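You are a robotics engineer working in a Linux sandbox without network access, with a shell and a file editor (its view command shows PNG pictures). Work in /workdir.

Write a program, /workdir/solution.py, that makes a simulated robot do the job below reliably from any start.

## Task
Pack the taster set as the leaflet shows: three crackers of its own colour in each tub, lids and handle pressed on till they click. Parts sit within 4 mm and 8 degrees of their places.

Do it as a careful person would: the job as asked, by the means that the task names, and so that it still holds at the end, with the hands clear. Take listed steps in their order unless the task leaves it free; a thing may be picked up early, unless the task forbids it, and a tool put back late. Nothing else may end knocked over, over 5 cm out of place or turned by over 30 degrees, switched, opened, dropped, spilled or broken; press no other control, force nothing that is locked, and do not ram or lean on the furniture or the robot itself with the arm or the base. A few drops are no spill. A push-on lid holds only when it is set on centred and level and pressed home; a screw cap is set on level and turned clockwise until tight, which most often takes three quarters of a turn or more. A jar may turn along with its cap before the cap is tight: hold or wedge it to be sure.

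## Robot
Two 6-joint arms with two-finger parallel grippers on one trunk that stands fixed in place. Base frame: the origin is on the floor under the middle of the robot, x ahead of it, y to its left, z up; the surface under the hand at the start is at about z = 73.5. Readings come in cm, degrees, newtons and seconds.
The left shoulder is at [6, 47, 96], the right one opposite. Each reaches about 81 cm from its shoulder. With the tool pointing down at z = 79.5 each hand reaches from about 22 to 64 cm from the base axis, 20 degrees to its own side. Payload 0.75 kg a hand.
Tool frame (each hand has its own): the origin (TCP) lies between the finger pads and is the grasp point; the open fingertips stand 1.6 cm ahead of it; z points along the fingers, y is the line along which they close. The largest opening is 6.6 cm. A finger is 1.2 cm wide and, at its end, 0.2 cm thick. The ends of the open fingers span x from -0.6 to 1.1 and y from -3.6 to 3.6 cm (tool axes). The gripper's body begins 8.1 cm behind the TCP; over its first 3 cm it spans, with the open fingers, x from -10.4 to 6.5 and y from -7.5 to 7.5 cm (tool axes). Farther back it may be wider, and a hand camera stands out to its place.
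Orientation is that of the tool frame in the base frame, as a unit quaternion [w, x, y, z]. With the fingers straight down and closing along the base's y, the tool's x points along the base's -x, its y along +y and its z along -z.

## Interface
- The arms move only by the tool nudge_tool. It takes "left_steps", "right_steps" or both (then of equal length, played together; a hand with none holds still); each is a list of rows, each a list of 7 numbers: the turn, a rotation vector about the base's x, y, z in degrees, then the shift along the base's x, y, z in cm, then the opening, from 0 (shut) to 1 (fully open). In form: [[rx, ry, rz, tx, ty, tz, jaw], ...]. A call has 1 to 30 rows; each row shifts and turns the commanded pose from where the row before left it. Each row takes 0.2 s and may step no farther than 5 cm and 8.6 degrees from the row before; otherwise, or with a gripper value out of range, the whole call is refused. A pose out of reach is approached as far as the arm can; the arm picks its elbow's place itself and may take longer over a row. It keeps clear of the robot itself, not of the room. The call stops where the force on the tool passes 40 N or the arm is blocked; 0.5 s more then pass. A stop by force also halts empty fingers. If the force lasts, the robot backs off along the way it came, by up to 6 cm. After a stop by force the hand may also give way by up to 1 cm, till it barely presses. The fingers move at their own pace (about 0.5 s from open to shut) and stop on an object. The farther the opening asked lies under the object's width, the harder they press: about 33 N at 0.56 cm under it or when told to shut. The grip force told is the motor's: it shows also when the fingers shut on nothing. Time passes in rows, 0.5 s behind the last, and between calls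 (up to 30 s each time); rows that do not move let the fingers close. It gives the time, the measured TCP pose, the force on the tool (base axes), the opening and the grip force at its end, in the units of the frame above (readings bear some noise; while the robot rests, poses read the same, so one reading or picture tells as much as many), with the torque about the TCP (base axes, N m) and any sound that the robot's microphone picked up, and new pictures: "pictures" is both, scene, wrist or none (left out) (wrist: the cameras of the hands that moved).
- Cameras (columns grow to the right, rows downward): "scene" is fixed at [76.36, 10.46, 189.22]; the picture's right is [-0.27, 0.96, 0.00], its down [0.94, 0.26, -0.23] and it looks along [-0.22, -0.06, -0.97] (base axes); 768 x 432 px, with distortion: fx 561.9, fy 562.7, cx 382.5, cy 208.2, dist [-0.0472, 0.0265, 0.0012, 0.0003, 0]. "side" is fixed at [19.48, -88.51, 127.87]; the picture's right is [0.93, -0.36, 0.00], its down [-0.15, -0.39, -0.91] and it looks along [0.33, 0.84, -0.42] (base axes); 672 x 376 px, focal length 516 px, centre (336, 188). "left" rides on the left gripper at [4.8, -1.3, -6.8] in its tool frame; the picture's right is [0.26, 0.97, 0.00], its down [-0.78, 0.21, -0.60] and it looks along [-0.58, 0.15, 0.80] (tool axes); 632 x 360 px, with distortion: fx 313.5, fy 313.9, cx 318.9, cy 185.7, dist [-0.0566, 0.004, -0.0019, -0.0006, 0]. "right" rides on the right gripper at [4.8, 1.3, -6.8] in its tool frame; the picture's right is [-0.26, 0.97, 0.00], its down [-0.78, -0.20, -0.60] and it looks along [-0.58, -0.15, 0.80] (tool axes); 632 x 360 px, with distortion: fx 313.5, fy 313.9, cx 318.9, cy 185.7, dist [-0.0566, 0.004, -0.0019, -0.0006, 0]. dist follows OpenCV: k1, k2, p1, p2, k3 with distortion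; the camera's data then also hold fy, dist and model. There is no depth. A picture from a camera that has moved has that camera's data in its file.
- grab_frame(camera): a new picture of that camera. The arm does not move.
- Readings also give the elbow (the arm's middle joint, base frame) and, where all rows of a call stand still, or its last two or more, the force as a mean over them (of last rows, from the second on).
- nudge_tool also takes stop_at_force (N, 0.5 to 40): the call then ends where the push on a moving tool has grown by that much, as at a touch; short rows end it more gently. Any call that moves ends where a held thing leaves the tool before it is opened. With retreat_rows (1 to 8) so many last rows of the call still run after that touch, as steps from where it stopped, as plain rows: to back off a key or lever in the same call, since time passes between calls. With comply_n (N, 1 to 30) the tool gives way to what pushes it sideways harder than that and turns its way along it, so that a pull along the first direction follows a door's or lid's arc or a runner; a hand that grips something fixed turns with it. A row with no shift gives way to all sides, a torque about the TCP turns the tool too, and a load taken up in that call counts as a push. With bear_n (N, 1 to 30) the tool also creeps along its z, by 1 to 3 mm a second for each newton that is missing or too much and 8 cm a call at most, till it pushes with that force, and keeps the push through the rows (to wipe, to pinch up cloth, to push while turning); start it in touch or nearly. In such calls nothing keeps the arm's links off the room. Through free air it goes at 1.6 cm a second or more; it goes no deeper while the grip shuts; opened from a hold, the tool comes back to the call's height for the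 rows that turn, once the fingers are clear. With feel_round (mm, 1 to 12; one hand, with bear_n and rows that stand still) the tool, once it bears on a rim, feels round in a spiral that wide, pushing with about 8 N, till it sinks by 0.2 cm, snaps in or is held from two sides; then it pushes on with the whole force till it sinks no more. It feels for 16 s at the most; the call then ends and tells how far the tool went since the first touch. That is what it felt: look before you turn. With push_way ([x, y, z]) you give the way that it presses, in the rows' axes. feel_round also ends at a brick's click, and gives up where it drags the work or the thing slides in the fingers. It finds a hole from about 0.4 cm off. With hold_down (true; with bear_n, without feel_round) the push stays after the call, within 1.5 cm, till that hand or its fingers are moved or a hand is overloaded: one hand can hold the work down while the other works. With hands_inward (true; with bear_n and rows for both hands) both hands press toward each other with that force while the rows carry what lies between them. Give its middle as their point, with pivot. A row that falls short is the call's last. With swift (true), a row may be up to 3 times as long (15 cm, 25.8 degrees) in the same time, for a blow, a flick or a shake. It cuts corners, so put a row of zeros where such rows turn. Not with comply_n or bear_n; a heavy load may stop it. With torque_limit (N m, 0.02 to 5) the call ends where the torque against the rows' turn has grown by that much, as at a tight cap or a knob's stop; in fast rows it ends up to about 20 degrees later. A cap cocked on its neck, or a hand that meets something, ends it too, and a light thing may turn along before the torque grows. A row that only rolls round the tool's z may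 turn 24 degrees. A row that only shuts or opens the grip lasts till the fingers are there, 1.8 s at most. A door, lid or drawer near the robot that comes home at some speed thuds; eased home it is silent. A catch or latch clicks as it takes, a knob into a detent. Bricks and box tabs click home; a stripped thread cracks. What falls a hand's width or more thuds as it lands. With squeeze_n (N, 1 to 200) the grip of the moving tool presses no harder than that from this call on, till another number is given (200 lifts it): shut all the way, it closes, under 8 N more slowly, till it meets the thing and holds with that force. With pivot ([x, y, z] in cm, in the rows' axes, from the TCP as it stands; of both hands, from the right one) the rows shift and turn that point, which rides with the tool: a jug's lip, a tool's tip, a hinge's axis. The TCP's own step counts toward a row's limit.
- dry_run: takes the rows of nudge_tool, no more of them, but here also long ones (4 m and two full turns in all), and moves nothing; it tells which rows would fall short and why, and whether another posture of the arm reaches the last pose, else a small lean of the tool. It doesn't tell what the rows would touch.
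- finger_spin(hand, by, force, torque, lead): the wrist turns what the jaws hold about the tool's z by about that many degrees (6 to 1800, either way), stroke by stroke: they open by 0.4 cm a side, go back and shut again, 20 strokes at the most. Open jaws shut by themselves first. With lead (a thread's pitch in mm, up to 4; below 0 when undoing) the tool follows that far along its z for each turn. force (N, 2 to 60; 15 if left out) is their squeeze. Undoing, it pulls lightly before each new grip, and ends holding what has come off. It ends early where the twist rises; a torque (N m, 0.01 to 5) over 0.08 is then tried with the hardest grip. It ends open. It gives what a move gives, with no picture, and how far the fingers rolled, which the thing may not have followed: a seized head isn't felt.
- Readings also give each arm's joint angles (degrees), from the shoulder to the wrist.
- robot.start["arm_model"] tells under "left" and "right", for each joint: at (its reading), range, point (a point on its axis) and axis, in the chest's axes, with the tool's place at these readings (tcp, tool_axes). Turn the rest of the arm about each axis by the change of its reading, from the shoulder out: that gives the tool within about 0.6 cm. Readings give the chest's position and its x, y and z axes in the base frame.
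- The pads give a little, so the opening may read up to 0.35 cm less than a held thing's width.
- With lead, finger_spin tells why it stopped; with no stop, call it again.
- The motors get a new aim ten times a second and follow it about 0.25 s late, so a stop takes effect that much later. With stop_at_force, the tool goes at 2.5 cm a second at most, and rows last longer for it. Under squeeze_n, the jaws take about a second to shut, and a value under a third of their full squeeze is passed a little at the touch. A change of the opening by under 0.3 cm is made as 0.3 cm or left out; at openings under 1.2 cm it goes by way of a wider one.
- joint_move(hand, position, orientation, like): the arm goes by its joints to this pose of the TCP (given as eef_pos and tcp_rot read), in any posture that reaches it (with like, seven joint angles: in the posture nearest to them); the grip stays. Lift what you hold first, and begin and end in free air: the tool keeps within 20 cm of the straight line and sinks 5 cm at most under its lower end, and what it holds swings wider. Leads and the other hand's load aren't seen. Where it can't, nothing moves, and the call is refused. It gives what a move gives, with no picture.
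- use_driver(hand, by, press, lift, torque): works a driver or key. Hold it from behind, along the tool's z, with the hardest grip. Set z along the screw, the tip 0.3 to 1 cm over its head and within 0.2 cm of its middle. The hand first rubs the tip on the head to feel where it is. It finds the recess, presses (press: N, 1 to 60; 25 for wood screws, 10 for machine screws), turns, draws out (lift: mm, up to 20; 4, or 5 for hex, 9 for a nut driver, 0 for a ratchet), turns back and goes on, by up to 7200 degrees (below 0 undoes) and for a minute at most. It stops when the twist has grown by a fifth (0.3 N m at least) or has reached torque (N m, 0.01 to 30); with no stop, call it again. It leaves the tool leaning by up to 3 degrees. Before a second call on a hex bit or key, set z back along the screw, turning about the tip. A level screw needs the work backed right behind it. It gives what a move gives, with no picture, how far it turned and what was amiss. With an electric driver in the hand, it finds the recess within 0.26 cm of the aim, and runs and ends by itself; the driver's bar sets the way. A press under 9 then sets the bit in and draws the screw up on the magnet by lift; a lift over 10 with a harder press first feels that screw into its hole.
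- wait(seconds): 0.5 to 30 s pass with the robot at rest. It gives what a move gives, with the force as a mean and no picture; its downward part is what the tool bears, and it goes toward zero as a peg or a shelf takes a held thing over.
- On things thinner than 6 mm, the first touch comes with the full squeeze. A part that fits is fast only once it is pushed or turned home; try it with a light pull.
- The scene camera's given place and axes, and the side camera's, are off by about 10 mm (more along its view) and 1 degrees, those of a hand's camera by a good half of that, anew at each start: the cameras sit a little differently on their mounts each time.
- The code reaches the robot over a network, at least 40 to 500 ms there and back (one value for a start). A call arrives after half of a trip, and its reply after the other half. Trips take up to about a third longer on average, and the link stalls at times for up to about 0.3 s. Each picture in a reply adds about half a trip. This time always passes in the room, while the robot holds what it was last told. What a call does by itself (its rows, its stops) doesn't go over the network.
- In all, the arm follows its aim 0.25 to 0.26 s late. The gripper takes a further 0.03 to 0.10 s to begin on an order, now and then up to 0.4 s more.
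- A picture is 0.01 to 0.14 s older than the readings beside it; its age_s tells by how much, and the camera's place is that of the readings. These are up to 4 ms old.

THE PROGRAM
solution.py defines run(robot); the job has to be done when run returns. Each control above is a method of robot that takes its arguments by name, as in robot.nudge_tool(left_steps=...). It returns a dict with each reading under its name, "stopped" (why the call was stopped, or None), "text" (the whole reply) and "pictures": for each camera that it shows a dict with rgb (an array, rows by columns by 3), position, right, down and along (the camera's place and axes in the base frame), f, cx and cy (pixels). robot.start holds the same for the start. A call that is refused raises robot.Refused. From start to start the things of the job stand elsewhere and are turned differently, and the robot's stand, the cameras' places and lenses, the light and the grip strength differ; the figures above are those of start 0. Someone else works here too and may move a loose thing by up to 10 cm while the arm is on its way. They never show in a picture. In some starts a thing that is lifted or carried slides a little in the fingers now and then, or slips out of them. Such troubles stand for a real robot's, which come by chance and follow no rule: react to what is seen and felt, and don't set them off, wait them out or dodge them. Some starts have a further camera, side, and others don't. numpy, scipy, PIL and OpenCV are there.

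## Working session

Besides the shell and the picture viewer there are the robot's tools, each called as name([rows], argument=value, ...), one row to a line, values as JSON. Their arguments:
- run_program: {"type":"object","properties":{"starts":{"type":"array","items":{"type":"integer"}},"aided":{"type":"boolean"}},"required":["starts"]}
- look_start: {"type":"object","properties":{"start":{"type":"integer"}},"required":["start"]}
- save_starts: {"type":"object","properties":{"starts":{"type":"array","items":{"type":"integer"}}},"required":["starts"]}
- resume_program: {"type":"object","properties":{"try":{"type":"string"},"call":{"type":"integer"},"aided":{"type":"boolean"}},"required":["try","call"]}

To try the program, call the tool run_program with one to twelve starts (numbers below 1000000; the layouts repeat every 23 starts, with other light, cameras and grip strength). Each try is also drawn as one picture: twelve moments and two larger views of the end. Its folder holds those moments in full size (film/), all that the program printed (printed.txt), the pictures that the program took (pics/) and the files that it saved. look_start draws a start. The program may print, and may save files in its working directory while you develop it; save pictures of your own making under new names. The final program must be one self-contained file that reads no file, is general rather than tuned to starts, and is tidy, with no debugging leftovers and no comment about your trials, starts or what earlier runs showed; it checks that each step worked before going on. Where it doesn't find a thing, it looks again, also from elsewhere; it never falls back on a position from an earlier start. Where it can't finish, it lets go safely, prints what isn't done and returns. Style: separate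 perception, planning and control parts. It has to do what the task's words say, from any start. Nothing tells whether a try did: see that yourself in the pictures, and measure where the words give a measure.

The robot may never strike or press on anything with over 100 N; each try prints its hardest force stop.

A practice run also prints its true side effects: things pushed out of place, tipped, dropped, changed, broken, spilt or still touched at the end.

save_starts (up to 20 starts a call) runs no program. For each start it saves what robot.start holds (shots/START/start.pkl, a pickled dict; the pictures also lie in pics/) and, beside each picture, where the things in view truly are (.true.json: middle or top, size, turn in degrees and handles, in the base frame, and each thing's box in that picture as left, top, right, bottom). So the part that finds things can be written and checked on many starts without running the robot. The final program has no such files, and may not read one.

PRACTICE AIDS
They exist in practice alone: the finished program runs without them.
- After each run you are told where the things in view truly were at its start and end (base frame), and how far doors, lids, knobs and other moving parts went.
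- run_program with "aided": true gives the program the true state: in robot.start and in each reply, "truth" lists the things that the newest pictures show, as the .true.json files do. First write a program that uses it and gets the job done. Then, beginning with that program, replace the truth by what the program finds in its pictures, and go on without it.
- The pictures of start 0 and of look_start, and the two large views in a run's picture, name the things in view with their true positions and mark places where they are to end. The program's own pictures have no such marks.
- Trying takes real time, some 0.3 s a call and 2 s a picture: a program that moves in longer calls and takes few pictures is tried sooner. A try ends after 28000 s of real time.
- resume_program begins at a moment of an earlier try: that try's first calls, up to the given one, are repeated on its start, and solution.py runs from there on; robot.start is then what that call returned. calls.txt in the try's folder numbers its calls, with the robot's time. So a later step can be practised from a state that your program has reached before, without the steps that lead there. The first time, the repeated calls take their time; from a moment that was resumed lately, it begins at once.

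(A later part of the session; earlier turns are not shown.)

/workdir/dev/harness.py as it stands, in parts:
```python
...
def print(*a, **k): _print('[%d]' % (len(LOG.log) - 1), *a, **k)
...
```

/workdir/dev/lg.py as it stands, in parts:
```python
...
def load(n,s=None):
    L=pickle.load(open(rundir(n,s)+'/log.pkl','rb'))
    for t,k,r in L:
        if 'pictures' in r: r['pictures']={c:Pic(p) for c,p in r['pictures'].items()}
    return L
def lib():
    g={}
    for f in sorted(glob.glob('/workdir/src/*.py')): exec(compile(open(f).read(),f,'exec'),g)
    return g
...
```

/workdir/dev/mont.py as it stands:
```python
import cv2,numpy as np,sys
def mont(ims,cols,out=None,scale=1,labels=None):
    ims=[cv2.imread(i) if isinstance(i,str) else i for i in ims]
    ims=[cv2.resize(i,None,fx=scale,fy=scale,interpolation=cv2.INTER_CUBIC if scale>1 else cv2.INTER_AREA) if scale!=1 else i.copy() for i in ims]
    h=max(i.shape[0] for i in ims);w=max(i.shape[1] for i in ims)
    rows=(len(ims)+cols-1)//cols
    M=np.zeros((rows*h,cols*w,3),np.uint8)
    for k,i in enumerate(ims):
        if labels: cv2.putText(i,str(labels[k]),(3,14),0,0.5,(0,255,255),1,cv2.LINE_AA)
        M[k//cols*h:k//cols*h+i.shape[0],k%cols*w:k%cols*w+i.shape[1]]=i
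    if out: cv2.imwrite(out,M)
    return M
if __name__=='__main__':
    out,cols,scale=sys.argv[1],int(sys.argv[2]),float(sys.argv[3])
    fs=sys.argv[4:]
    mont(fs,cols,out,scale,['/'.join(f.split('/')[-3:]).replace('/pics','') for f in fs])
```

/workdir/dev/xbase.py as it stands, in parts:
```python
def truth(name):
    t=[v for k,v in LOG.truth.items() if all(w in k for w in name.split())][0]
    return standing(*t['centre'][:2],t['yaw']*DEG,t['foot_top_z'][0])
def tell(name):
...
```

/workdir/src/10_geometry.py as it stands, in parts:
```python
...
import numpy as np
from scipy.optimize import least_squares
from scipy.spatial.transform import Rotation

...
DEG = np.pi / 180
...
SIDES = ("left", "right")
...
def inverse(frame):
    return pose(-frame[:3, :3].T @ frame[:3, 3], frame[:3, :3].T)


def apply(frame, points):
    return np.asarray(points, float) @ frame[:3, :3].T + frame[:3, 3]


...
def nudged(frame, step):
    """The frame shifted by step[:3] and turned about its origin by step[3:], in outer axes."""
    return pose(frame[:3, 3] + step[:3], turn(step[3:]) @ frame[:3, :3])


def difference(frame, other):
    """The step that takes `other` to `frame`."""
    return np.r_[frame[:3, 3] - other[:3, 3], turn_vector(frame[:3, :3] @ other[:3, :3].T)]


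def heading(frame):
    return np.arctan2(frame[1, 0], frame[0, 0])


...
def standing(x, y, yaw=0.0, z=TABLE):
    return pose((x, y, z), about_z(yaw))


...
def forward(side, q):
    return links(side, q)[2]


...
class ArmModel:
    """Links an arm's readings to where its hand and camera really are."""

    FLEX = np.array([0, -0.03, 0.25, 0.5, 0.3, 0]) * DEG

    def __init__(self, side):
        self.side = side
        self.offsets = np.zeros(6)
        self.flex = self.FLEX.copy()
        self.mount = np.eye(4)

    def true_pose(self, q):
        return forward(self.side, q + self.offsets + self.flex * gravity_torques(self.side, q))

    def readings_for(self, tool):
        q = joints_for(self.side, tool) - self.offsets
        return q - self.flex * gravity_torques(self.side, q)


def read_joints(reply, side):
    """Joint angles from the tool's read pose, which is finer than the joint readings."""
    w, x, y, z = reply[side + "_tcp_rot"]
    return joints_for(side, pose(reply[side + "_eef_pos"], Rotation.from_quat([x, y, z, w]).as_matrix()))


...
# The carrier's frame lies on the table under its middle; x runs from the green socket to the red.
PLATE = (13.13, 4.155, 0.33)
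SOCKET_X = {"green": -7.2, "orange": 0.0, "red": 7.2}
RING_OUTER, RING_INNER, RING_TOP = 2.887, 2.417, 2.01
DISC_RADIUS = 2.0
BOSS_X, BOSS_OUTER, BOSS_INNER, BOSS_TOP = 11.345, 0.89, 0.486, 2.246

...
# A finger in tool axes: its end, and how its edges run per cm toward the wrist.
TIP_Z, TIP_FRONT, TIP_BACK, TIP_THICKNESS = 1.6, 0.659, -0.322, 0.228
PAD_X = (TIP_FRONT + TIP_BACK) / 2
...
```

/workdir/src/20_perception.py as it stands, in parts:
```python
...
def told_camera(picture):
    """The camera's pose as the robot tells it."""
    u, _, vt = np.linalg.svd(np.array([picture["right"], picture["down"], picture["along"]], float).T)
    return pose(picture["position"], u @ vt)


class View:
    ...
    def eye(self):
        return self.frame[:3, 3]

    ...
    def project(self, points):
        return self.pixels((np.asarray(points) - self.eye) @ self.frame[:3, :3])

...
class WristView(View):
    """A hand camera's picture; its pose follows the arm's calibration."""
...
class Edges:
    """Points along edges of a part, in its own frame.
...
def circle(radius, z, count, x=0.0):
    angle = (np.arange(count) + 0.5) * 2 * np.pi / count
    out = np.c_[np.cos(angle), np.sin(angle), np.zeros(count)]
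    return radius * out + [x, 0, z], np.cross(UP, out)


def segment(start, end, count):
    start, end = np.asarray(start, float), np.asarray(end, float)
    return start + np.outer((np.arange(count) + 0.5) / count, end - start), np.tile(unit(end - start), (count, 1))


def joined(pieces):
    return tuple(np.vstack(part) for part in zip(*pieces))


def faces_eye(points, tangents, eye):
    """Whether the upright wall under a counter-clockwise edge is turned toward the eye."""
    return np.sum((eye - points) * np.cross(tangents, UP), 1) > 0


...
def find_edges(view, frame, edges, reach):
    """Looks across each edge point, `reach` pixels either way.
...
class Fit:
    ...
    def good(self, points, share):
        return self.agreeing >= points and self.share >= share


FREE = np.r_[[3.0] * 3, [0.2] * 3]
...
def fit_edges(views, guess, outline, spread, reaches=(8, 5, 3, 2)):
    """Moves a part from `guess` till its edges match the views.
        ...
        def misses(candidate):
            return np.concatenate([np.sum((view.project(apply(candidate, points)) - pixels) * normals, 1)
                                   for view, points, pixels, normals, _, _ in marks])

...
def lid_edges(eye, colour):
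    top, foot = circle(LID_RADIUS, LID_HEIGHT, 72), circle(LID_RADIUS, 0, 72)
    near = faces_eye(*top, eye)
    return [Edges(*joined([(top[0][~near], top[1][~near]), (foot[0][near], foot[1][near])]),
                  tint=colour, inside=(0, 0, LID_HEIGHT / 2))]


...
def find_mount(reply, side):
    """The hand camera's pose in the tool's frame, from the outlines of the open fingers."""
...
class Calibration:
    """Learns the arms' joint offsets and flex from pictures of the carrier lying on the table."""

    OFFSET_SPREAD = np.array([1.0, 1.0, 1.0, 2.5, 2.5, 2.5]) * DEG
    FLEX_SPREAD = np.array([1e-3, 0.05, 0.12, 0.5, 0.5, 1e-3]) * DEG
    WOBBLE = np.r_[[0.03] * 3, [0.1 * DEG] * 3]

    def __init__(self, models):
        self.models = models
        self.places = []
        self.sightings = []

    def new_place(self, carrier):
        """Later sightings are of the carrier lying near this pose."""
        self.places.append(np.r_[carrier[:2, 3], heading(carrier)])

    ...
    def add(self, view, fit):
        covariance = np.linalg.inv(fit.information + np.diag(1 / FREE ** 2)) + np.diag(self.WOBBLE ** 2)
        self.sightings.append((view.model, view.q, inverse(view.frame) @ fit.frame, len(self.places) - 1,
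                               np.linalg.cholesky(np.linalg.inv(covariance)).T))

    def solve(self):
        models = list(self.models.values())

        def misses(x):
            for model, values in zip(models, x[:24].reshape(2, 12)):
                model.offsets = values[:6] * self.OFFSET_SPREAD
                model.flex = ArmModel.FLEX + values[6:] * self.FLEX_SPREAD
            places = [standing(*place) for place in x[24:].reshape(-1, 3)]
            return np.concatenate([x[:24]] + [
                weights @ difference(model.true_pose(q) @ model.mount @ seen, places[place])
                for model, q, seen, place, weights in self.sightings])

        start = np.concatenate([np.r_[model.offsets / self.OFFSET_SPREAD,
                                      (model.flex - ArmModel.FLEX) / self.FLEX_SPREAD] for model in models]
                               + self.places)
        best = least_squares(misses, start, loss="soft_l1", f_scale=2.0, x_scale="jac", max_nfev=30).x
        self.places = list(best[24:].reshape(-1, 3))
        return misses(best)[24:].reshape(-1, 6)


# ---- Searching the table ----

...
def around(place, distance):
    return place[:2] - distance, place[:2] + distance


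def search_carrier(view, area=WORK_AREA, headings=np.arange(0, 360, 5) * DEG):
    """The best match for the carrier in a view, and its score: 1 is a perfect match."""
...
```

View /workdir/start0/pics/000_scene.png

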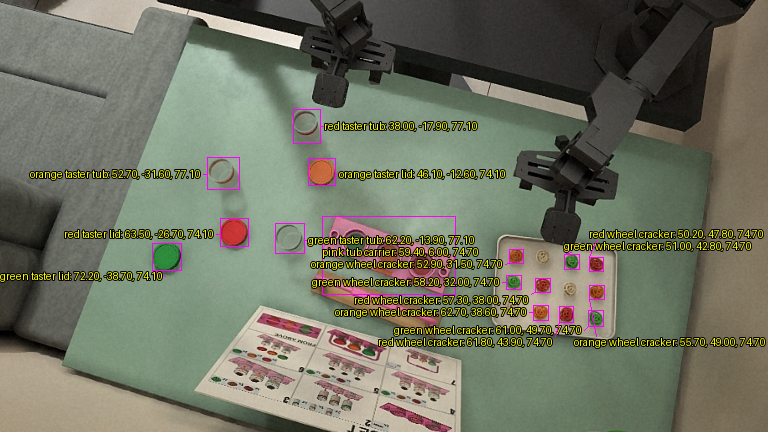

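View /workdir/v/a.png

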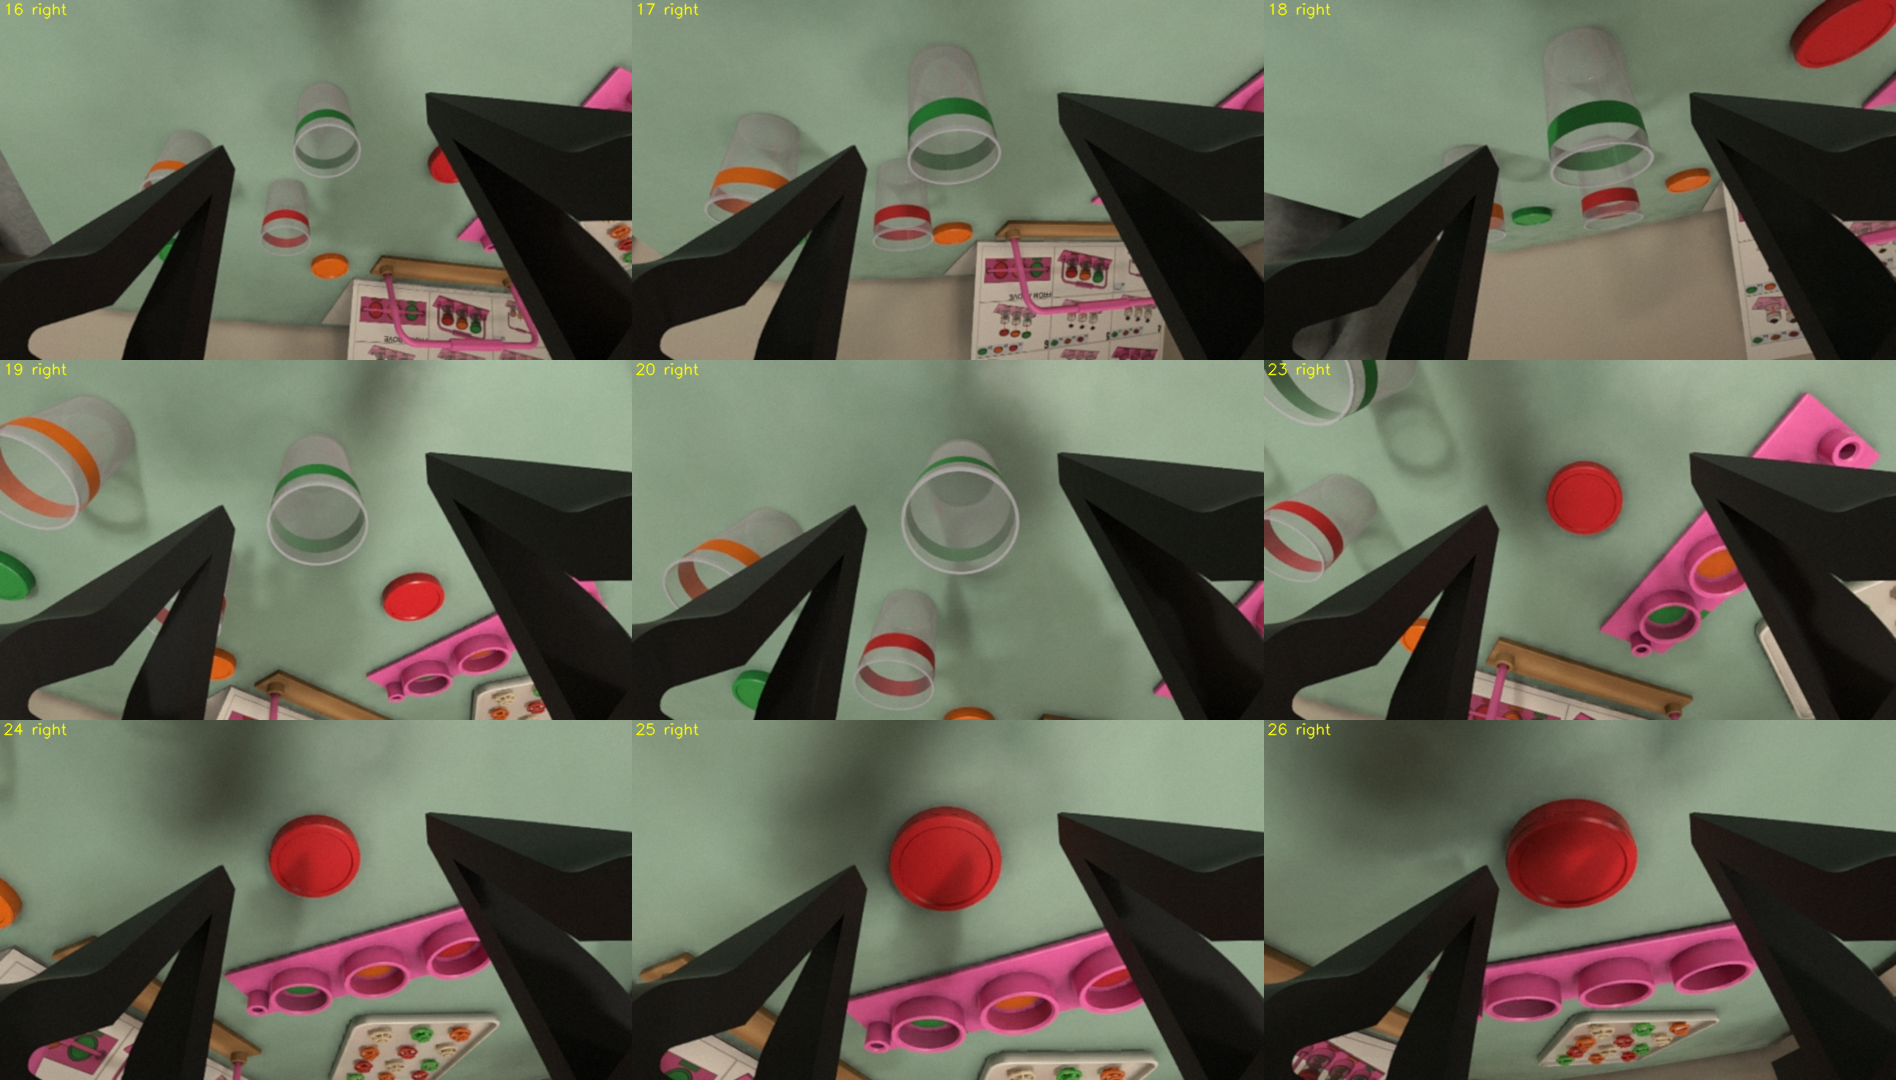

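```bash
cd /workdir; python dev/lg.py 11 v/b.png 3 1 28-31 33-40; cat dev/gba.py | head -70; cat runs/011_start15/printed.txt | tail -50
```

```text
['28 right', '29 right', '30 right', '31 right', '33 left', '34 left', '35 left', '36 left', '37 left', '38 left', '39 left', '40 left']
import sys,time,json; sys.path.insert(0,'/workdir/dev')
from lg import *; G=lib(); globals().update(G)
import pickle,os
names=['L','W','T','ro','ri','h','disc','bx','bo','bi','bh','px','py','pitch','zb']
g0=np.array([13.13,4.155,.33,2.887,2.417,2.01,2.,11.345,.89,.486,2.246,2.01,3.186,7.2,0])
def pts(g,eye):
    L,W,T,ro,ri,h,disc,bx,bo,bi,bh,px,py,pitch,zb=g
    C=[(-L,-W),(L,-W),(L,W),(-L,W)]; P=[]
    for k in range(4):
        p,t=segment(C[k]+(T,),C[(k+1)%4]+(T,),(50,16)[k%2]); p0,_=segment(*[(np.sign(c[0])*13.13,np.sign(c[1])*4.155,.33) for c in(C[k],C[(k+1)%4])],len(p))
        p[faces_eye(p0,t,eye),2]=zb
        pa=(k==0)&(np.abs((p0[:,0]+3.6)%7.2-3.6)<2.2)&(np.abs(p0[:,0])<10); P.append(p[~pa])
    for x in(-pitch,0,pitch):
        P+=[circle(ro,h,32,x)[0],segment((x-2,-py,T),(x+2,-py,T),10)[0]]+[segment((x+e,-3.2,T),(x+e,-4.1,T),4)[0] for e in(-px,px)]+[circle(ri,h,32,x)[0],circle(disc,T,40,x)[0]]
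    for x in(-bx,bx): P+=[circle(bo,bh,12,x)[0],circle(bi,bh,10,x)[0]]
    return np.vstack(P)
def collect():
    D=[]
    for run in('005_start15','005_start19','011_start15'):
        L=load(*run.split('_start')); car=[t for t in L[0][2]['truth'] if 'carrier' in t['name']][0]; c=standing(*car['centre'][:2],car['yaw']*DEG)
        for h in SIDES:
            m=ArmModel(h); m.mount=find_mount(L[0][2],h)
            for j,(t,k,r) in enumerate(L):
                if h in r.get('pictures',{}) and (t=='cal' or run[:3]=='011' and 3<j<15):
                    v=WristView(r,m); g,sc=search_carrier(v,around(c[:3,3],6),heading(c)+np.arange(-9,10,3)*DEG)
                    f=fit_edges([v],g,carrier_edges,FREE,(12,8,5,3,2,2))
                    if not f.good(200,.75): print('bad',run,j,f.agreeing,f.share); continue
                    eye=apply(inverse(f.frame),v.eye); M=[find_edges(v,f.frame,e,2) for e in carrier_edges(eye)]
                    P,U,N,W=[np.concatenate([a[i] for a in M]) for i in range(4)]
                    A=pts(g0,eye); idx=np.argmin(np.linalg.norm(P[:,None]-A[None],axis=2),1)
                    def res(x): return ((v.project(apply(nudged(f.frame,x[:6]),pts(g0+x[6:],eye)[idx]))-U)*N).sum(1)
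                    x=np.zeros(21); r0=res(x); J=np.stack([(res(e*1e-4)-r0)/1e-4 for e in np.eye(21)],1); w=np.sqrt(W/(1+(r0/.5)**2))
                    D.append(dict(run=run,h=h,j=j,q=v.q,mount=m.mount,seen=inverse(v.frame)@f.frame,J=J*w[:,None],r=r0*w,c=c,F=r[h+'_force'],info=f.information,dist=np.linalg.norm(eye)))
    pickle.dump(D,open('dev/gba.pkl','wb'))
if not os.path.exists('dev/gba.pkl'): collect()
D=pickle.load(open('dev/gba.pkl','rb')); print(len(D))
def irls(f,x,n0,it=3):
    for _ in range(it):
        r=f(x); J=np.stack([(f(x+e*1e-5)-r)/1e-5 for e in np.eye(len(x))],1); d=np.zeros(len(x))
        for k in range(12):
            w=np.ones(len(r))
            if k or _: w[:n0]=1/np.sqrt(1+((r+J@d)[:n0]/2)**2)
            d=-np.linalg.solve((J.T*w)@J,(J.T*w)@r)
        x=x+d
    return x
if __name__=='__main__':
  keys=sorted({(d['run'],d['h']) for d in D}); runs=sorted({d['run'] for d in D})
  for d in D:
    wob=np.r_[[.03]*3,[.08*DEG]*3]; J=np.c_[d['J'][:,:6],d['J'],d['r']]/.7
    J=np.vstack([J,np.c_[np.diag(1/wob),np.zeros((6,22))]]); d['R']=np.linalg.qr(J,mode='r')[6:27,6:]
  for name,sg,sm in(('fixed',1e-4,1e-4),('geom',.1,1e-4),('geom+mount',.1,1)):
    def f(x,show=False):
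        g=x[:15]; mm=x[15:21]; fl=x[21:27]; pc=x[27:27+3*len(runs)].reshape(-1,3); A=x[27+3*len(runs):].reshape(-1,12); o=[];e=[]
        for d in D:
            a=A[keys.index((d['run'],d['h']))]; m=ArmModel(d['h']); m.offsets=a[:6]*DEG; m.flex=ArmModel.FLEX+(fl+a[6:])*DEG
            p=pc[runs.index(d['run'])]; c=nudged(d['c'],np.r_[p[:2],0,0,0,p[2]*DEG]); s=1 if d['h']=='left' else -1
            cor=pose(mm[:3]*[1,s,1],turn(mm[3:]*[s,1,s]*DEG))
            dd=difference(c,m.true_pose(d['q'])@cor@d['mount']@d['seen']); o.append(d['R']@np.r_[dd,g,1]); e.append(dd)
        if show: return np.array(o),np.array(e),A,pc
        sgs=np.full(15,sg); sgs[13]=1e-4
        return np.r_[np.concatenate(o),g/sgs,mm/np.r_[.1,.03,.1,.2,.2,.2]/sm,fl/[1e-3,.3,.3,1,1,1e-3],(pc/[.03,.03,.3]).ravel(),(A/[2,2,2,3,3,3,1e-3,.04,.08,.3,.3,1e-3]).ravel()]
    x=irls(f,np.zeros(27+3*len(runs)+12*len(keys)),21*len(D)); o,e,A,pc=f(x,1)
    print(name,'rms',o[:,:6].std(0),'mean',o[:,:6].mean(0),'rest',o[:,6:].std(),'e',np.median(abs(e),0)*np.r_[[10]*3,[57.3]*3]); print(dict(zip(names,(g0+x[:15]).round(3).tolist())),'mount',x[15:21],'flex',ArmModel.FLEX/DEG+x[21:27]); print(A,pc.ravel())

  for d,ee,oo in zip(D,e,o):
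    if d['run']!='005_start19': print(d['run'][:3],d['h'][0],d['j'],ee*np.r_[[10]*3,[57.3]*3],(d['q']/DEG).round(),gravity_torques(d['h'],d['q'])[3:],round(d['dist']))
[3] carrier [44.8  3.2] 180.0 0.862676203250885
[4] left 0.76 396 0.92 diff [-0.71  0.17 -0.17 -1.29  3.24  0.88]
[5] left 0.81 417 0.93 diff [ 0.1  -0.41 -0.34 -0.54  0.47 -0.46]
[6] left 0.65 322 0.91 diff [ 0.25  0.38 -0.29  1.21  0.37  0.6 ]
[7] left 0.82 394 0.9 diff [ 0.08  0.04 -0.1   0.41  0.17  0.08]
[8] left 0.56 323 0.89 diff [-0.34 -0.01  0.17  0.93  0.41 -0.25]
[8] res [[-1.   0.1  0.4  3.9  2.4 -0.8]
 [-0.5  0.6  1.3  1.7  1.8 -1.2]
 [ 2.  -0.4  1.2  3.3  2.1 -0.3]
 [ 1.7  1.  -1.2  0.8  1.2 -0.3]
 [-2.5 -1.5 -0.1  3.7  3.3 -0.5]] 
 off [-0.51  1.03 -0.74  3.95  0.68 -0.34] flex [ 0.   -0.02  0.04  0.17  0.25 -0.  ] car [45.85  3.74] 179.38326584301612
[10] right 0.8 377 0.94 diff [-1.61 -1.11 -0.11 -0.5   2.02  0.08]
[11] right 0.82 329 0.91 diff [ 0.48 -0.04 -0.09  0.06 -0.55 -0.57]
[12] right 0.76 399 0.94 diff [-0.17  0.02 -0.15 -0.35  0.63  0.35]
[13] right 0.78 326 0.98 diff [-0.1   0.   -0.1  -0.16  0.08  0.25]
[14] right 0.67 359 0.93 diff [ 0.08  0.02  0.25 -0.47  0.   -0.05]
[14] res [[-1.1  0.   0.3  4.   2.3 -0.7]
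 [-0.4  0.6  1.2  1.8  1.8 -1.1]
 [ 1.8 -0.4  1.3  3.3  1.9 -0.3]
 [ 2.   1.  -1.2  0.8  1.2 -0.2]
 [-2.7 -1.4 -0.   4.   3.1 -0.4]
 [ 0.1 -0.7  0.  -2.2  1.1  0.1]
 [ 0.6 -0.5 -0.4 -1.3  1.3 -0.8]
 [ 0.   0.6  2.  -0.9  1.1  0.6]
 [-2.1  0.8 -0.7 -0.4 -0.7  1.1]
 [ 1.1 -0.   0.4 -2.3  0.7 -0.1]] 
 off [ 0.81  1.88 -0.86 -2.16 -0.27  2.14] flex [ 0.   -0.07 -0.04 -0.62 -0.1  -0.  ] car [45.53  3.44] 178.84987350998526
[16] tub [ 34.44 -28.35  92.1 ] [ 0.22 -0.28  0.1 ]
[17] tub [ 36.66 -28.    85.  ] [0.16 0.15 0.23]
[18] tub [ 37.   -24.95  82.81] [-0.2  -0.3  -0.09]
[19] tub [ 40.25 -28.03  85.9 ] [-0.27 -0.23 -0.12]
[20] tub [ 41.25 -25.73  84.47] [-0.21 -0.39 -0.08]
[21] tub [ 36.59 -26.12  77.43] [0.89 0.33 1.52]
[23] lid [ 40.45 -12.4   87.45] [-0.19  0.09  0.03]
[24] lid [ 43.71 -15.24  83.03] [-0.17  0.    0.15]
[25] lid [ 44.51 -12.48  80.04] [-0.31 -0.26  0.25]
[26] lid [ 45.22 -12.81  77.71] [-0.36  0.02  0.07]
[28] handle [48.92 -7.51 95.04] [-0.28 -0.04 -0.08]
[29] handle [44.75  4.09 93.25] [-0.41  0.28 -0.24]
[30] handle [49.5  -0.64 88.85] [-0.05 -0.06 -1.89]
[31] handle [55.61 -7.98 91.62] [-0.1  -0.18 -0.12]
[33] handle [48.38 12.16 95.64] [-0.4   0.14 -0.24]
[34] handle [45.02  0.43 93.87] [-0.38  0.15 -0.25]
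[35] handle [49.36  5.41 89.47] [-0.34  0.26 -1.86]
[36] handle [54.94 13.04 92.22] [-0.35  0.24 -0.55]
[37] cracker [37.37 27.6  93.53] [-0.18 -0.1  -0.62]
[38] cracker [43.28 26.05 83.21] [-0.63  0.43 -0.19]
[39] cracker [45.03 24.81 79.64] [-0.41  0.54  0.06]
[40] cracker [45.   27.14 78.38] [-0.41  0.09 -0.51]
```

View /workdir/v/b.png

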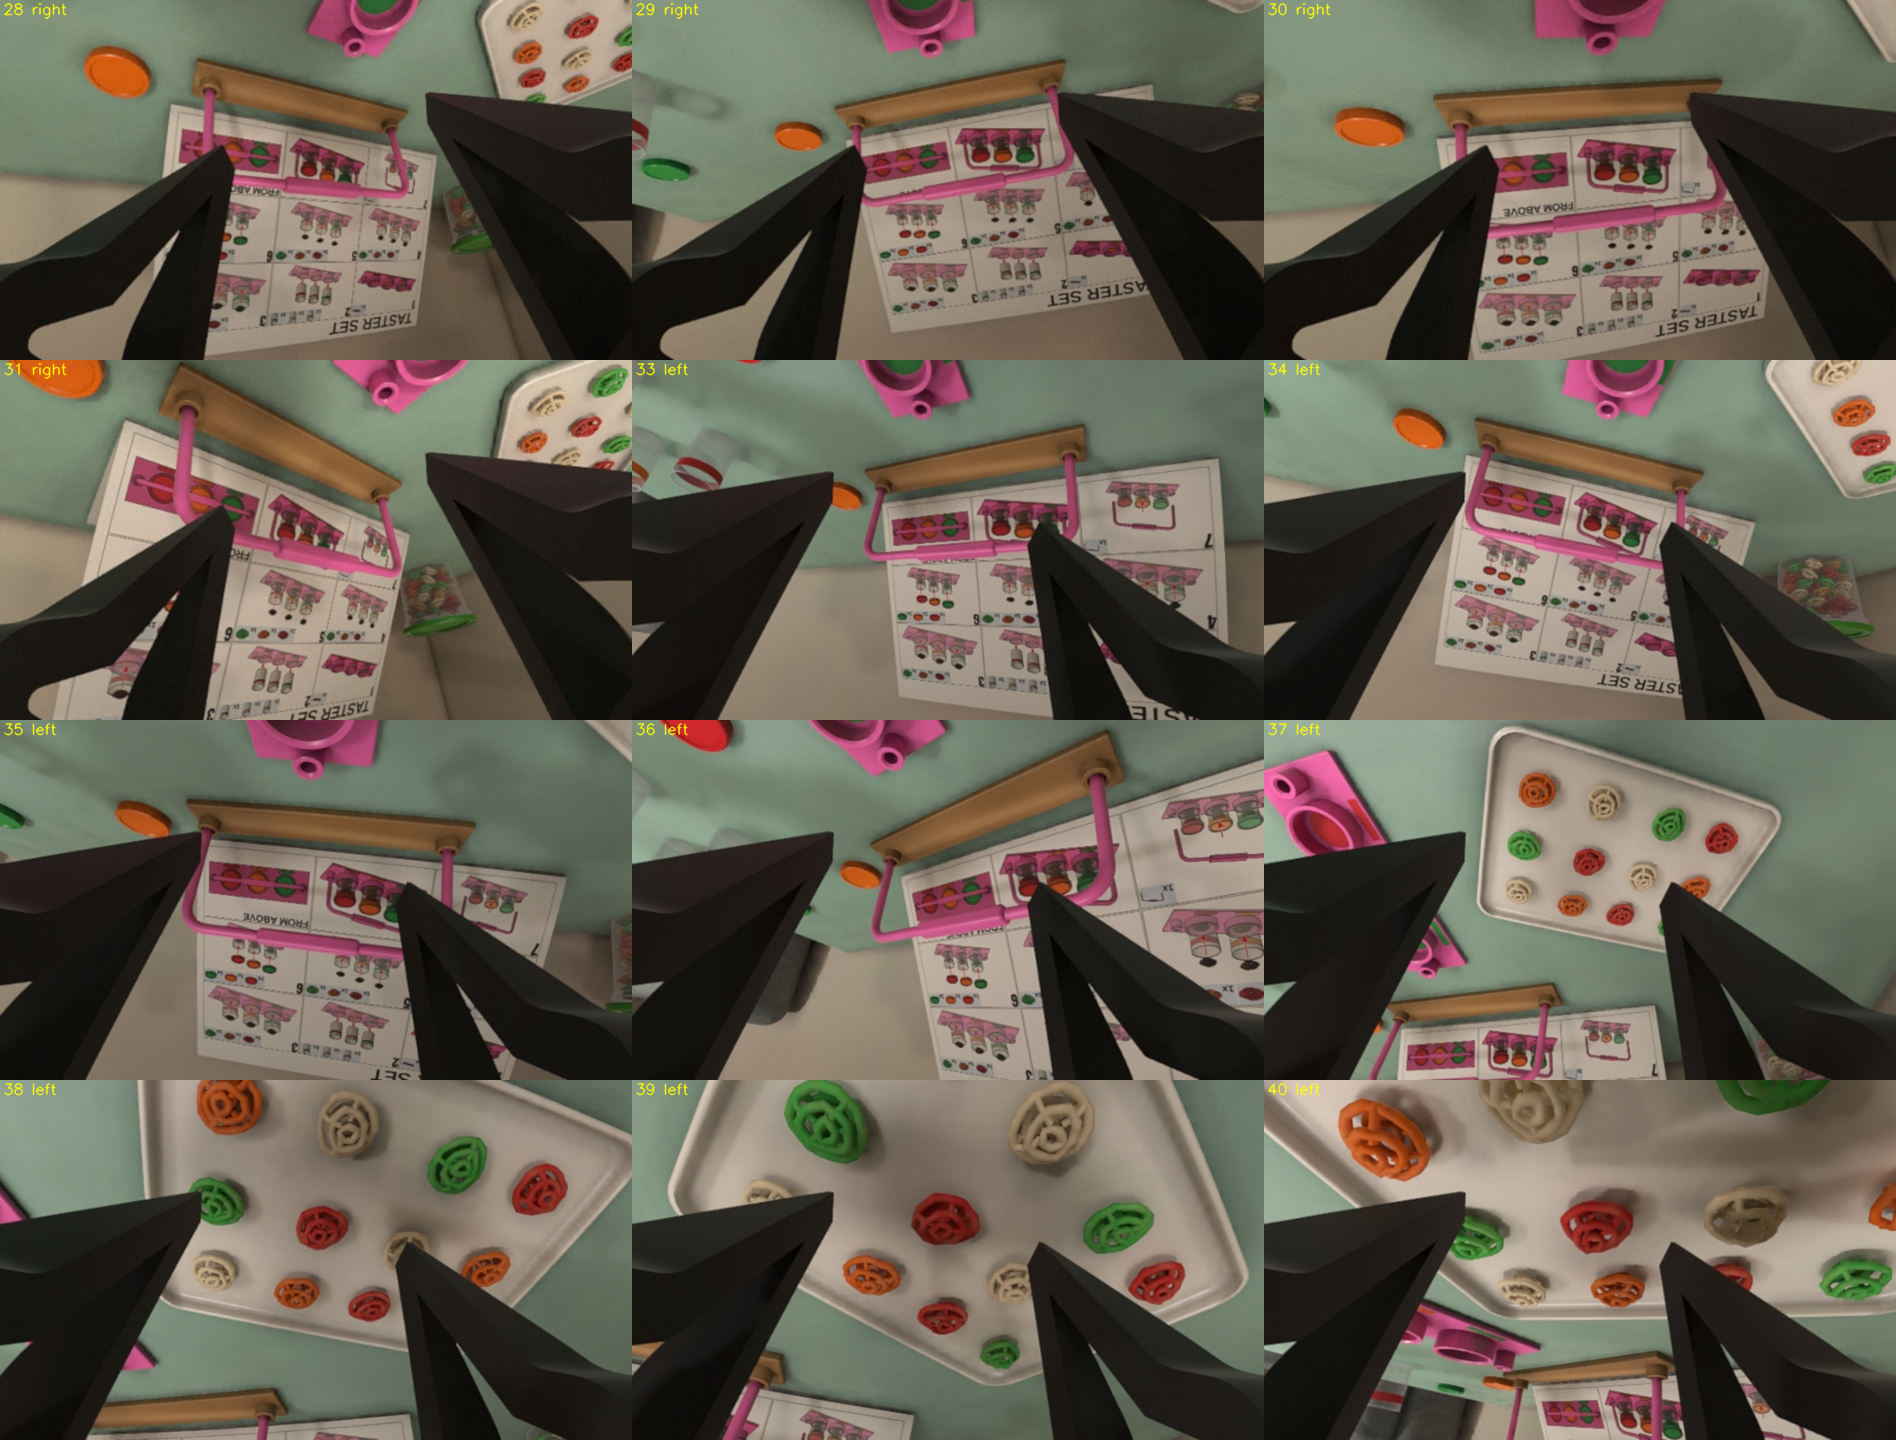

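```bash
cd /workdir; python - <<'E'
import re
p='src/10_geometry.py'; s=open(p).read()
s=s.replace("from scipy.optimize import least_squares\n","")
s=s.replace('''    FLEX = np.array([0, -0.03, 0.25, 0.5, 0.3, 0]) * DEG

''','').replace("self.flex = self.FLEX.copy()","self.flex = np.zeros(6)")
s=s.replace("PLATE = (13.13, 4.155, 0.33)","PLATE = (13.15, 4.15, 0.335)").replace("2.887, 2.417, 2.01","2.878, 2.411, 2.025").replace("11.345, 0.89, 0.486, 2.246","11.345, 0.89, 0.487, 2.27")
s=s.replace("1.6, 0.659, -0.322, 0.228","1.97, 0.85, -0.13, 0.228")
open(p,'w').write(s)
p='src/20_perception.py'; s=open(p).read()
s=s.replace("-3.186","-3.165")
s=s.replace("fit.information + np.diag(1 / FREE ** 2)","fit.information / 6 + np.diag(1 / FREE ** 2)")
s=s.replace("ArmModel.FLEX + values[6:]","values[6:]")
a=s.index("        start = np.concatenate([np.r_[model.offsets"); b=s.index("# ---- Searching the table")
s=s[:a]+'''        x = np.concatenate([np.r_[model.offsets / self.OFFSET_SPREAD, model.flex / self.FLEX_SPREAD]
                            for model in models] + self.places)
        for _ in range(2):
            miss = misses(x)
            slope = np.stack([(misses(x + step) - miss) / 1e-5 for step in np.eye(len(x)) * 1e-5], 1)
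            weight = np.ones(len(miss))
            for _ in range(8):
                step = -np.linalg.solve((slope.T * weight) @ slope + 1e-6 * np.eye(len(x)), (slope.T * weight) @ miss)
                weight[24:] = 1 / np.hypot(1, (miss + slope @ step)[24:] / 2)
            x = x + step
        self.places = list(x[24:].reshape(-1, 3))
        return misses(x)[24:].reshape(-1, 6)


'''+s[b:]
s=s.replace("np.array([1e-3, 0.05, 0.12, 0.5, 0.5, 1e-3])","np.array([1e-3, 0.04, 0.08, 0.35, 0.3, 1e-3])")
open(p,'w').write(s)
E
cat > dev/t3.py <<'E'
import sys; sys.path.insert(0,'/workdir/dev')
from lg import *; G=lib(); globals().update(G)
M={h:[] for h in SIDES}; T={h:[] for h in SIDES}
for s in range(23):
    r=pickle.load(open(f'shots/{s}/start.pkl','rb'))
    for h in SIDES:
        m=find_mount(r,h); t=inverse(forward(h,read_joints(r,h)))@told_camera(r['pictures'][h]); M[h].append(np.r_[m[:3,3],difference(m,t)*np.r_[1,1,1,[57.3]*3]]); T[h].append(t[:3,3])
for h in SIDES: print(h,np.mean(M[h],0),np.std(M[h],0),np.mean(T[h],0),np.std(T[h],0))
def calib(L,idx,verbose=True):
    models={h:ArmModel(h) for h in SIDES}; cal=Calibration(models)
    for h in SIDES: models[h].mount=find_mount(L[0][2],h)
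    car=[t for t in L[0][2]['truth'] if 'carrier' in t['name']][0]; c=standing(*car['centre'][:2],car['yaw']*DEG); cal.new_place(c)
    for j in idx:
        r=L[j][2]
        for h in SIDES:
            if h in r.get('pictures',{}):
                v=WristView(r,models[h]); g,sc=search_carrier(v,around(c[:3,3],6),heading(c)+np.arange(-9,10,3)*DEG)
                f=fit_edges([v],g,carrier_edges,FREE,(12,8,5,3,2,2))
                if f.good(200,.7): cal.add(v,f); res=cal.solve()
    print(res.std(0),res.mean(0),len(res)); print('car err',difference(cal.carrier,c)*np.r_[1,1,1,[57.3]*3])
    for h in SIDES: print(h,models[h].offsets/DEG,models[h].flex/DEG)
    return models,cal
L=load(11); m,c=calib(L,range(4,15)); pickle.dump({h:(m[h].offsets,m[h].flex,m[h].mount) for h in SIDES},open('dev/m11.pkl','wb'))
for s in (15,19):
    L=load(5,s); idx=[j for j,x in enumerate(L) if x[0]=='cal']; calib(L,idx); calib(L,idx[::4])
E
python dev/t3.py
```

```text
left [ 4.86 -1.14 -6.3   0.11  0.11  0.44 -0.09 -0.03 -0.15] [0.56 0.36 0.44 0.56 0.36 0.43 0.37 0.27 0.37] [ 4.75 -1.26 -6.74] [0.02 0.01 0.02]
right [ 4.9   1.37 -6.55  0.16  0.11  0.14 -0.01 -0.04  0.05] [0.4  0.37 0.64 0.47 0.39 0.72 0.34 0.28 0.36] [ 4.74  1.26 -6.68] [0.14 0.04 0.16]
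[0.65 0.94 0.36 0.38 0.5  0.52] [-0.   -0.    0.16  0.39  0.23  0.01] 10
car err [-0.03  0.29  0.    0.    0.    0.55]
left [-1.22  0.41 -0.14  4.    0.52 -0.23] [ 0.   -0.01 -0.03  0.1   0.14  0.  ]
right [ 0.94  0.62 -0.   -2.04 -0.47  2.51] [ 0.   -0.02 -0.06 -0.26  0.14 -0.  ]
[0.98 0.83 0.51 0.63 0.53 0.37] [ 0.01 -0.    0.09  0.24  0.3   0.12] 41
car err [-0.05  0.18  0.    0.    0.    0.47]
left [-1.31  0.63 -0.28  3.97  0.64 -0.32] [ 0.   -0.02 -0.06 -0.23  0.1  -0.  ]
right [ 0.98  0.58  0.13 -2.15 -0.08  2.62] [ 0.   -0.01 -0.16 -0.03  0.18 -0.  ]
[1.04 0.37 0.41 0.69 0.49 0.26] [-0.08  0.03  0.1   0.14  0.43  0.08] 10
car err [-0.16  0.2   0.    0.    0.    0.47]
left [-1.39  0.52 -0.23  3.91  0.74 -0.35] [ 0.   -0.01 -0.06 -0.03  0.05 -0.  ]
right [ 1.14  0.54 -0.06 -2.25 -0.1   2.91] [ 0.   -0.02 -0.06 -0.05 -0.1  -0.  ]
[1.7  1.84 0.94 0.99 1.08 0.85] [ 0.05 -0.    0.13 -0.43 -0.11 -0.12] 43
car err [ 0.3  -0.05  0.    0.    0.   -0.65]
left [-0.73 -0.2   0.88  1.62 -2.09 -1.1 ] [ 0.   -0.01 -0.06 -0.12 -0.08  0.  ]
right [-0.15  0.19  0.13  0.16  0.17 -1.9 ] [ 0.   -0.01 -0.11  0.12 -0.16  0.  ]
[0.66 0.93 0.55 0.88 1.21 1.22] [ 0.01  0.12  0.09 -0.63 -0.13 -0.23] 10
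car err [ 0.33 -0.05  0.    0.    0.   -0.82]
left [-0.54 -0.22  0.87  1.45 -2.14 -0.69] [ 0.   -0.02 -0.02 -0.11 -0.51 -0.  ]
right [-0.09  0.33 -0.53  0.04  0.38 -1.67] [ 0.   -0.   -0.04 -0.31  0.21  0.  ]
```

```bash
cd /workdir; cat > dev/pf.py <<'E'
import sys; sys.path.insert(0,'/workdir/dev')
from lg import *; G=lib(); globals().update(G)
def models_of(d):
    M={}
    for h,(o,f,m) in d.items(): a=ArmModel(h); a.offsets,a.flex,a.mount=o,f,m; M[h]=a
    return M
def tr(r,name):
    t=[t for t in r['truth'] if all(w in t['name'] for w in name.split())][0]
    return standing(*t['centre'][:2],t['yaw']*DEG,t['foot_top_z'][0])
def overlay(v,frame,edges,S=4,half=None,raw=False,found=0):
    P=np.vstack([v.project(apply(frame,e.points)) for e in edges if len(e.points)])
    lo=np.maximum(P.min(0)-15,0).astype(int); hi=np.minimum(P.max(0)+15,[v.width,v.height]).astype(int)
    if half: c=((lo+hi)//2); lo=np.maximum(c-half,0); hi=lo+2*half
    im=cv2.resize(np.clip(v.rgb[lo[1]:hi[1],lo[0]:hi[0],::-1],0,255).astype(np.uint8),None,fx=S,fy=S,interpolation=cv2.INTER_CUBIC)
    if not raw:
        for p in P: cv2.circle(im,tuple(np.round(((p-lo+.5)*S-.5)*4).astype(int)),4,(255,255,0),-1,cv2.LINE_AA,2)
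    if found:
        for e in edges:
            for p in find_edges(v,frame,e,found)[1]: cv2.circle(im,tuple(np.round(((p-lo+.5)*S-.5)*4).astype(int)),4,(0,255,255),-1,cv2.LINE_AA,2)
    return im
def pfit(views,frame,outline,g,gs,spread,wob=(.04,.1*DEG),reaches=(6,4,3,2,2)):
    """outline(g,eye) must keep its point set for small changes of g"""
    g=np.array(g,float); g0=g.copy(); n=len(g); frames=[frame.copy() for v in views]; W=np.zeros((len(views),6)); D=np.zeros(6)
    for reach in reaches:
        rows=[];rs=[]
        for k,v in enumerate(views):
            F=nudged(frame,D+W[k]); eye=apply(inverse(F),v.eye); E=outline(g,eye); Es=[outline(g+e*1e-5,eye) for e in np.eye(n)]
            for i,e in enumerate(E):
                p,u,nn,w,_=find_edges(v,F,e,reach)
                if not len(p): continue
                idx=np.argmin(np.linalg.norm(p[:,None]-e.points[None],axis=2),1)
                f=lambda F,P:((v.project(apply(F,P))-u)*nn).sum(1)
                r=f(F,p); J=np.zeros((len(r),n+6+6*len(views)))
                for a in range(n): J[:,a]=(f(F,Es[a][i].points[idx])-r)/1e-5
                for a in range(6): J[:,n+a]=J[:,n+6+6*k+a]=(f(nudged(F,np.eye(6)[a]*1e-5),p)-r)/1e-5
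                rows.append(J*np.sqrt(w)[:,None]); rs.append(r*np.sqrt(w))
        J=np.vstack(rows); r=np.concatenate(rs); x=np.r_[g-g0,D,W.ravel()]; P=1/np.r_[gs,spread,np.tile(np.repeat(wob,3),len(views))]**2; d=np.zeros(len(x))
        for sc in np.geomspace(reach,max(.5,reach/5),8):
            w=1/(1+((r+J@d)/sc)**2); H=(J.T*w)@J+np.diag(P); d=-np.linalg.solve(H,(J.T*w)@r+P*x)
        x=x+d; g=g0+x[:n]; D=x[n:n+6]; W=x[n+6:].reshape(-1,6)
    print('n',len(r),'med',np.median(abs(r+J@d)).round(2),'g',g.round(3).tolist(),'+-',np.sqrt(np.diag(np.linalg.inv(H)))[:n].round(3),'D',D*np.r_[1,1,1,[57.3]*3]); print(W*np.r_[1,1,1,[57.3]*3])
    return g,[nudged(frame,D+w) for w in W]
def cone_sides(eye,r0,z0,r1,z1,n,x=0.0):
    e=eye-[x,0,0]; k=(r1-r0)/(z1-z0); d=np.hypot(*e[:2]); c=(r0+k*(e[2]-z0))/d
    if abs(c)>=1: return np.zeros((0,3)),np.zeros((0,3))
    a=np.arctan2(e[1],e[0]); out=[]
    for s in(-1,1):
        u=np.array([np.cos(a+s*np.arccos(c)),np.sin(a+s*np.arccos(c)),0]); out.append(segment(u*r0+[x,0,z0],u*r1+[x,0,z1],n))
    return joined(out)
E
cat > dev/t4.py <<'E'
from pf import *
L=load(11); M=models_of(pickle.load(open('dev/m11.pkl','rb')))
V=[WristView(L[j][2],M['right']) for j in range(16,21)]; T=tr(L[16][2],'green tub')
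def near(c,eye,f=1): k=faces_eye(*c,eye); k=k if f>0 else ~k; return c[0][k],c[1][k]
def out(g,eye):
    rr,zr,rb,zb0,zb1,rb1,r0=g
    return [Edges(*circle(rr,zr,72),tint='clear',width=.12),Edges(*near(circle(rb,zb0,72),eye),tint='green',inside=(0,0,0)),]
ims=[overlay(v,T,[Edges(*circle(2.5,7.2,72)),Edges(*circle(2.3,0,72))],5,75,raw=True) for v in V[1:]]
V=[WristView(L[j][2],M['right']) for j in range(25,27)]; T=tr(L[24][2],'red lid')
ims+=[overlay(v,T,lid_edges(apply(inverse(T),v.eye),'red'),5,75) for v in V]
mont(ims,3,'v/a.png',1,['']*6)
E
cd /workdir && PYTHONPATH=dev python dev/t4.py
```

```text
Traceback (most recent call last):
  File "/workdir/dev/t4.py", line 1, in <module>
    from pf import *
  File "/workdir/dev/pf.py", line 2, in <module>
    from lg import *; G=lib(); globals().update(G)
    ^^^^^^^^^^^^^^^^
  File "/workdir/dev/lg.py", line 1, in <module>
    import pickle,glob,cv2,numpy as np,sys
ModuleNotFoundError: No module named 'cv2'
```

View /workdir/v/a.png

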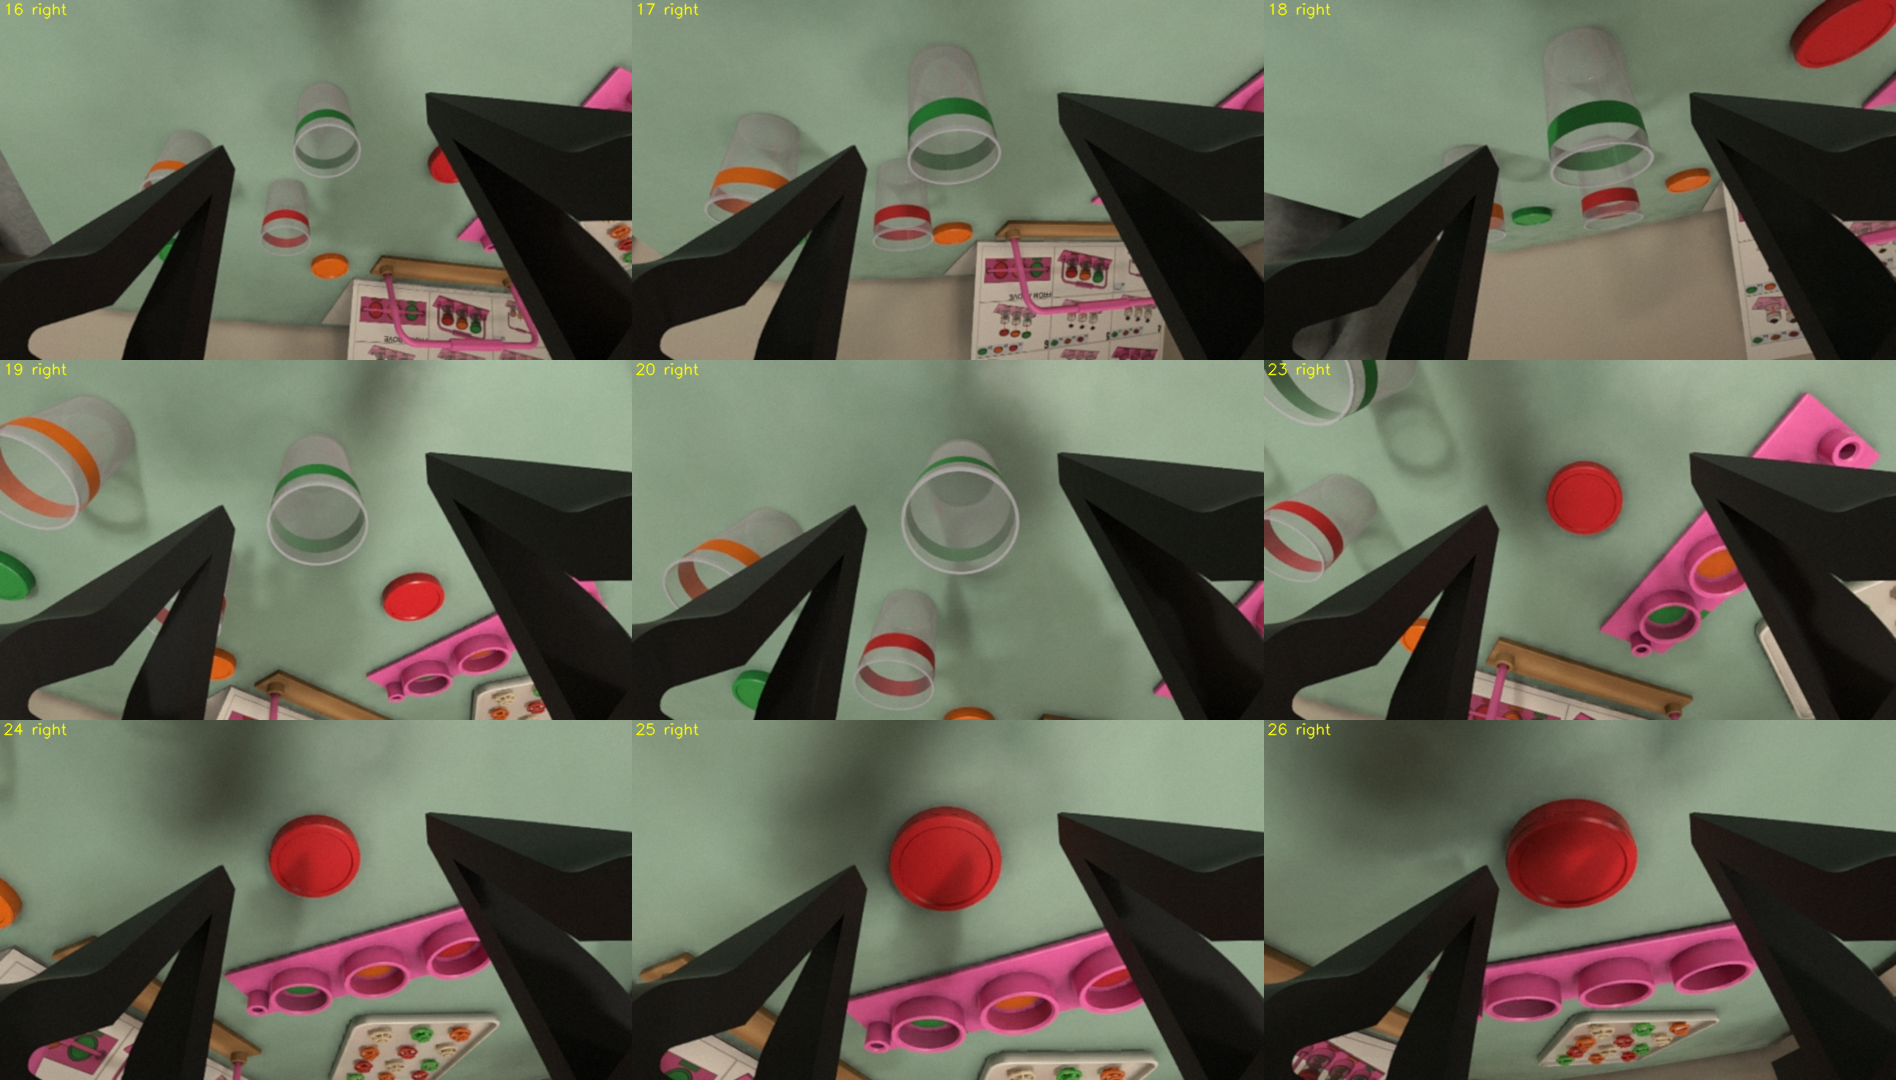

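```bash
cd /workdir && python dev/t4.py
```

```text
(no output)
```

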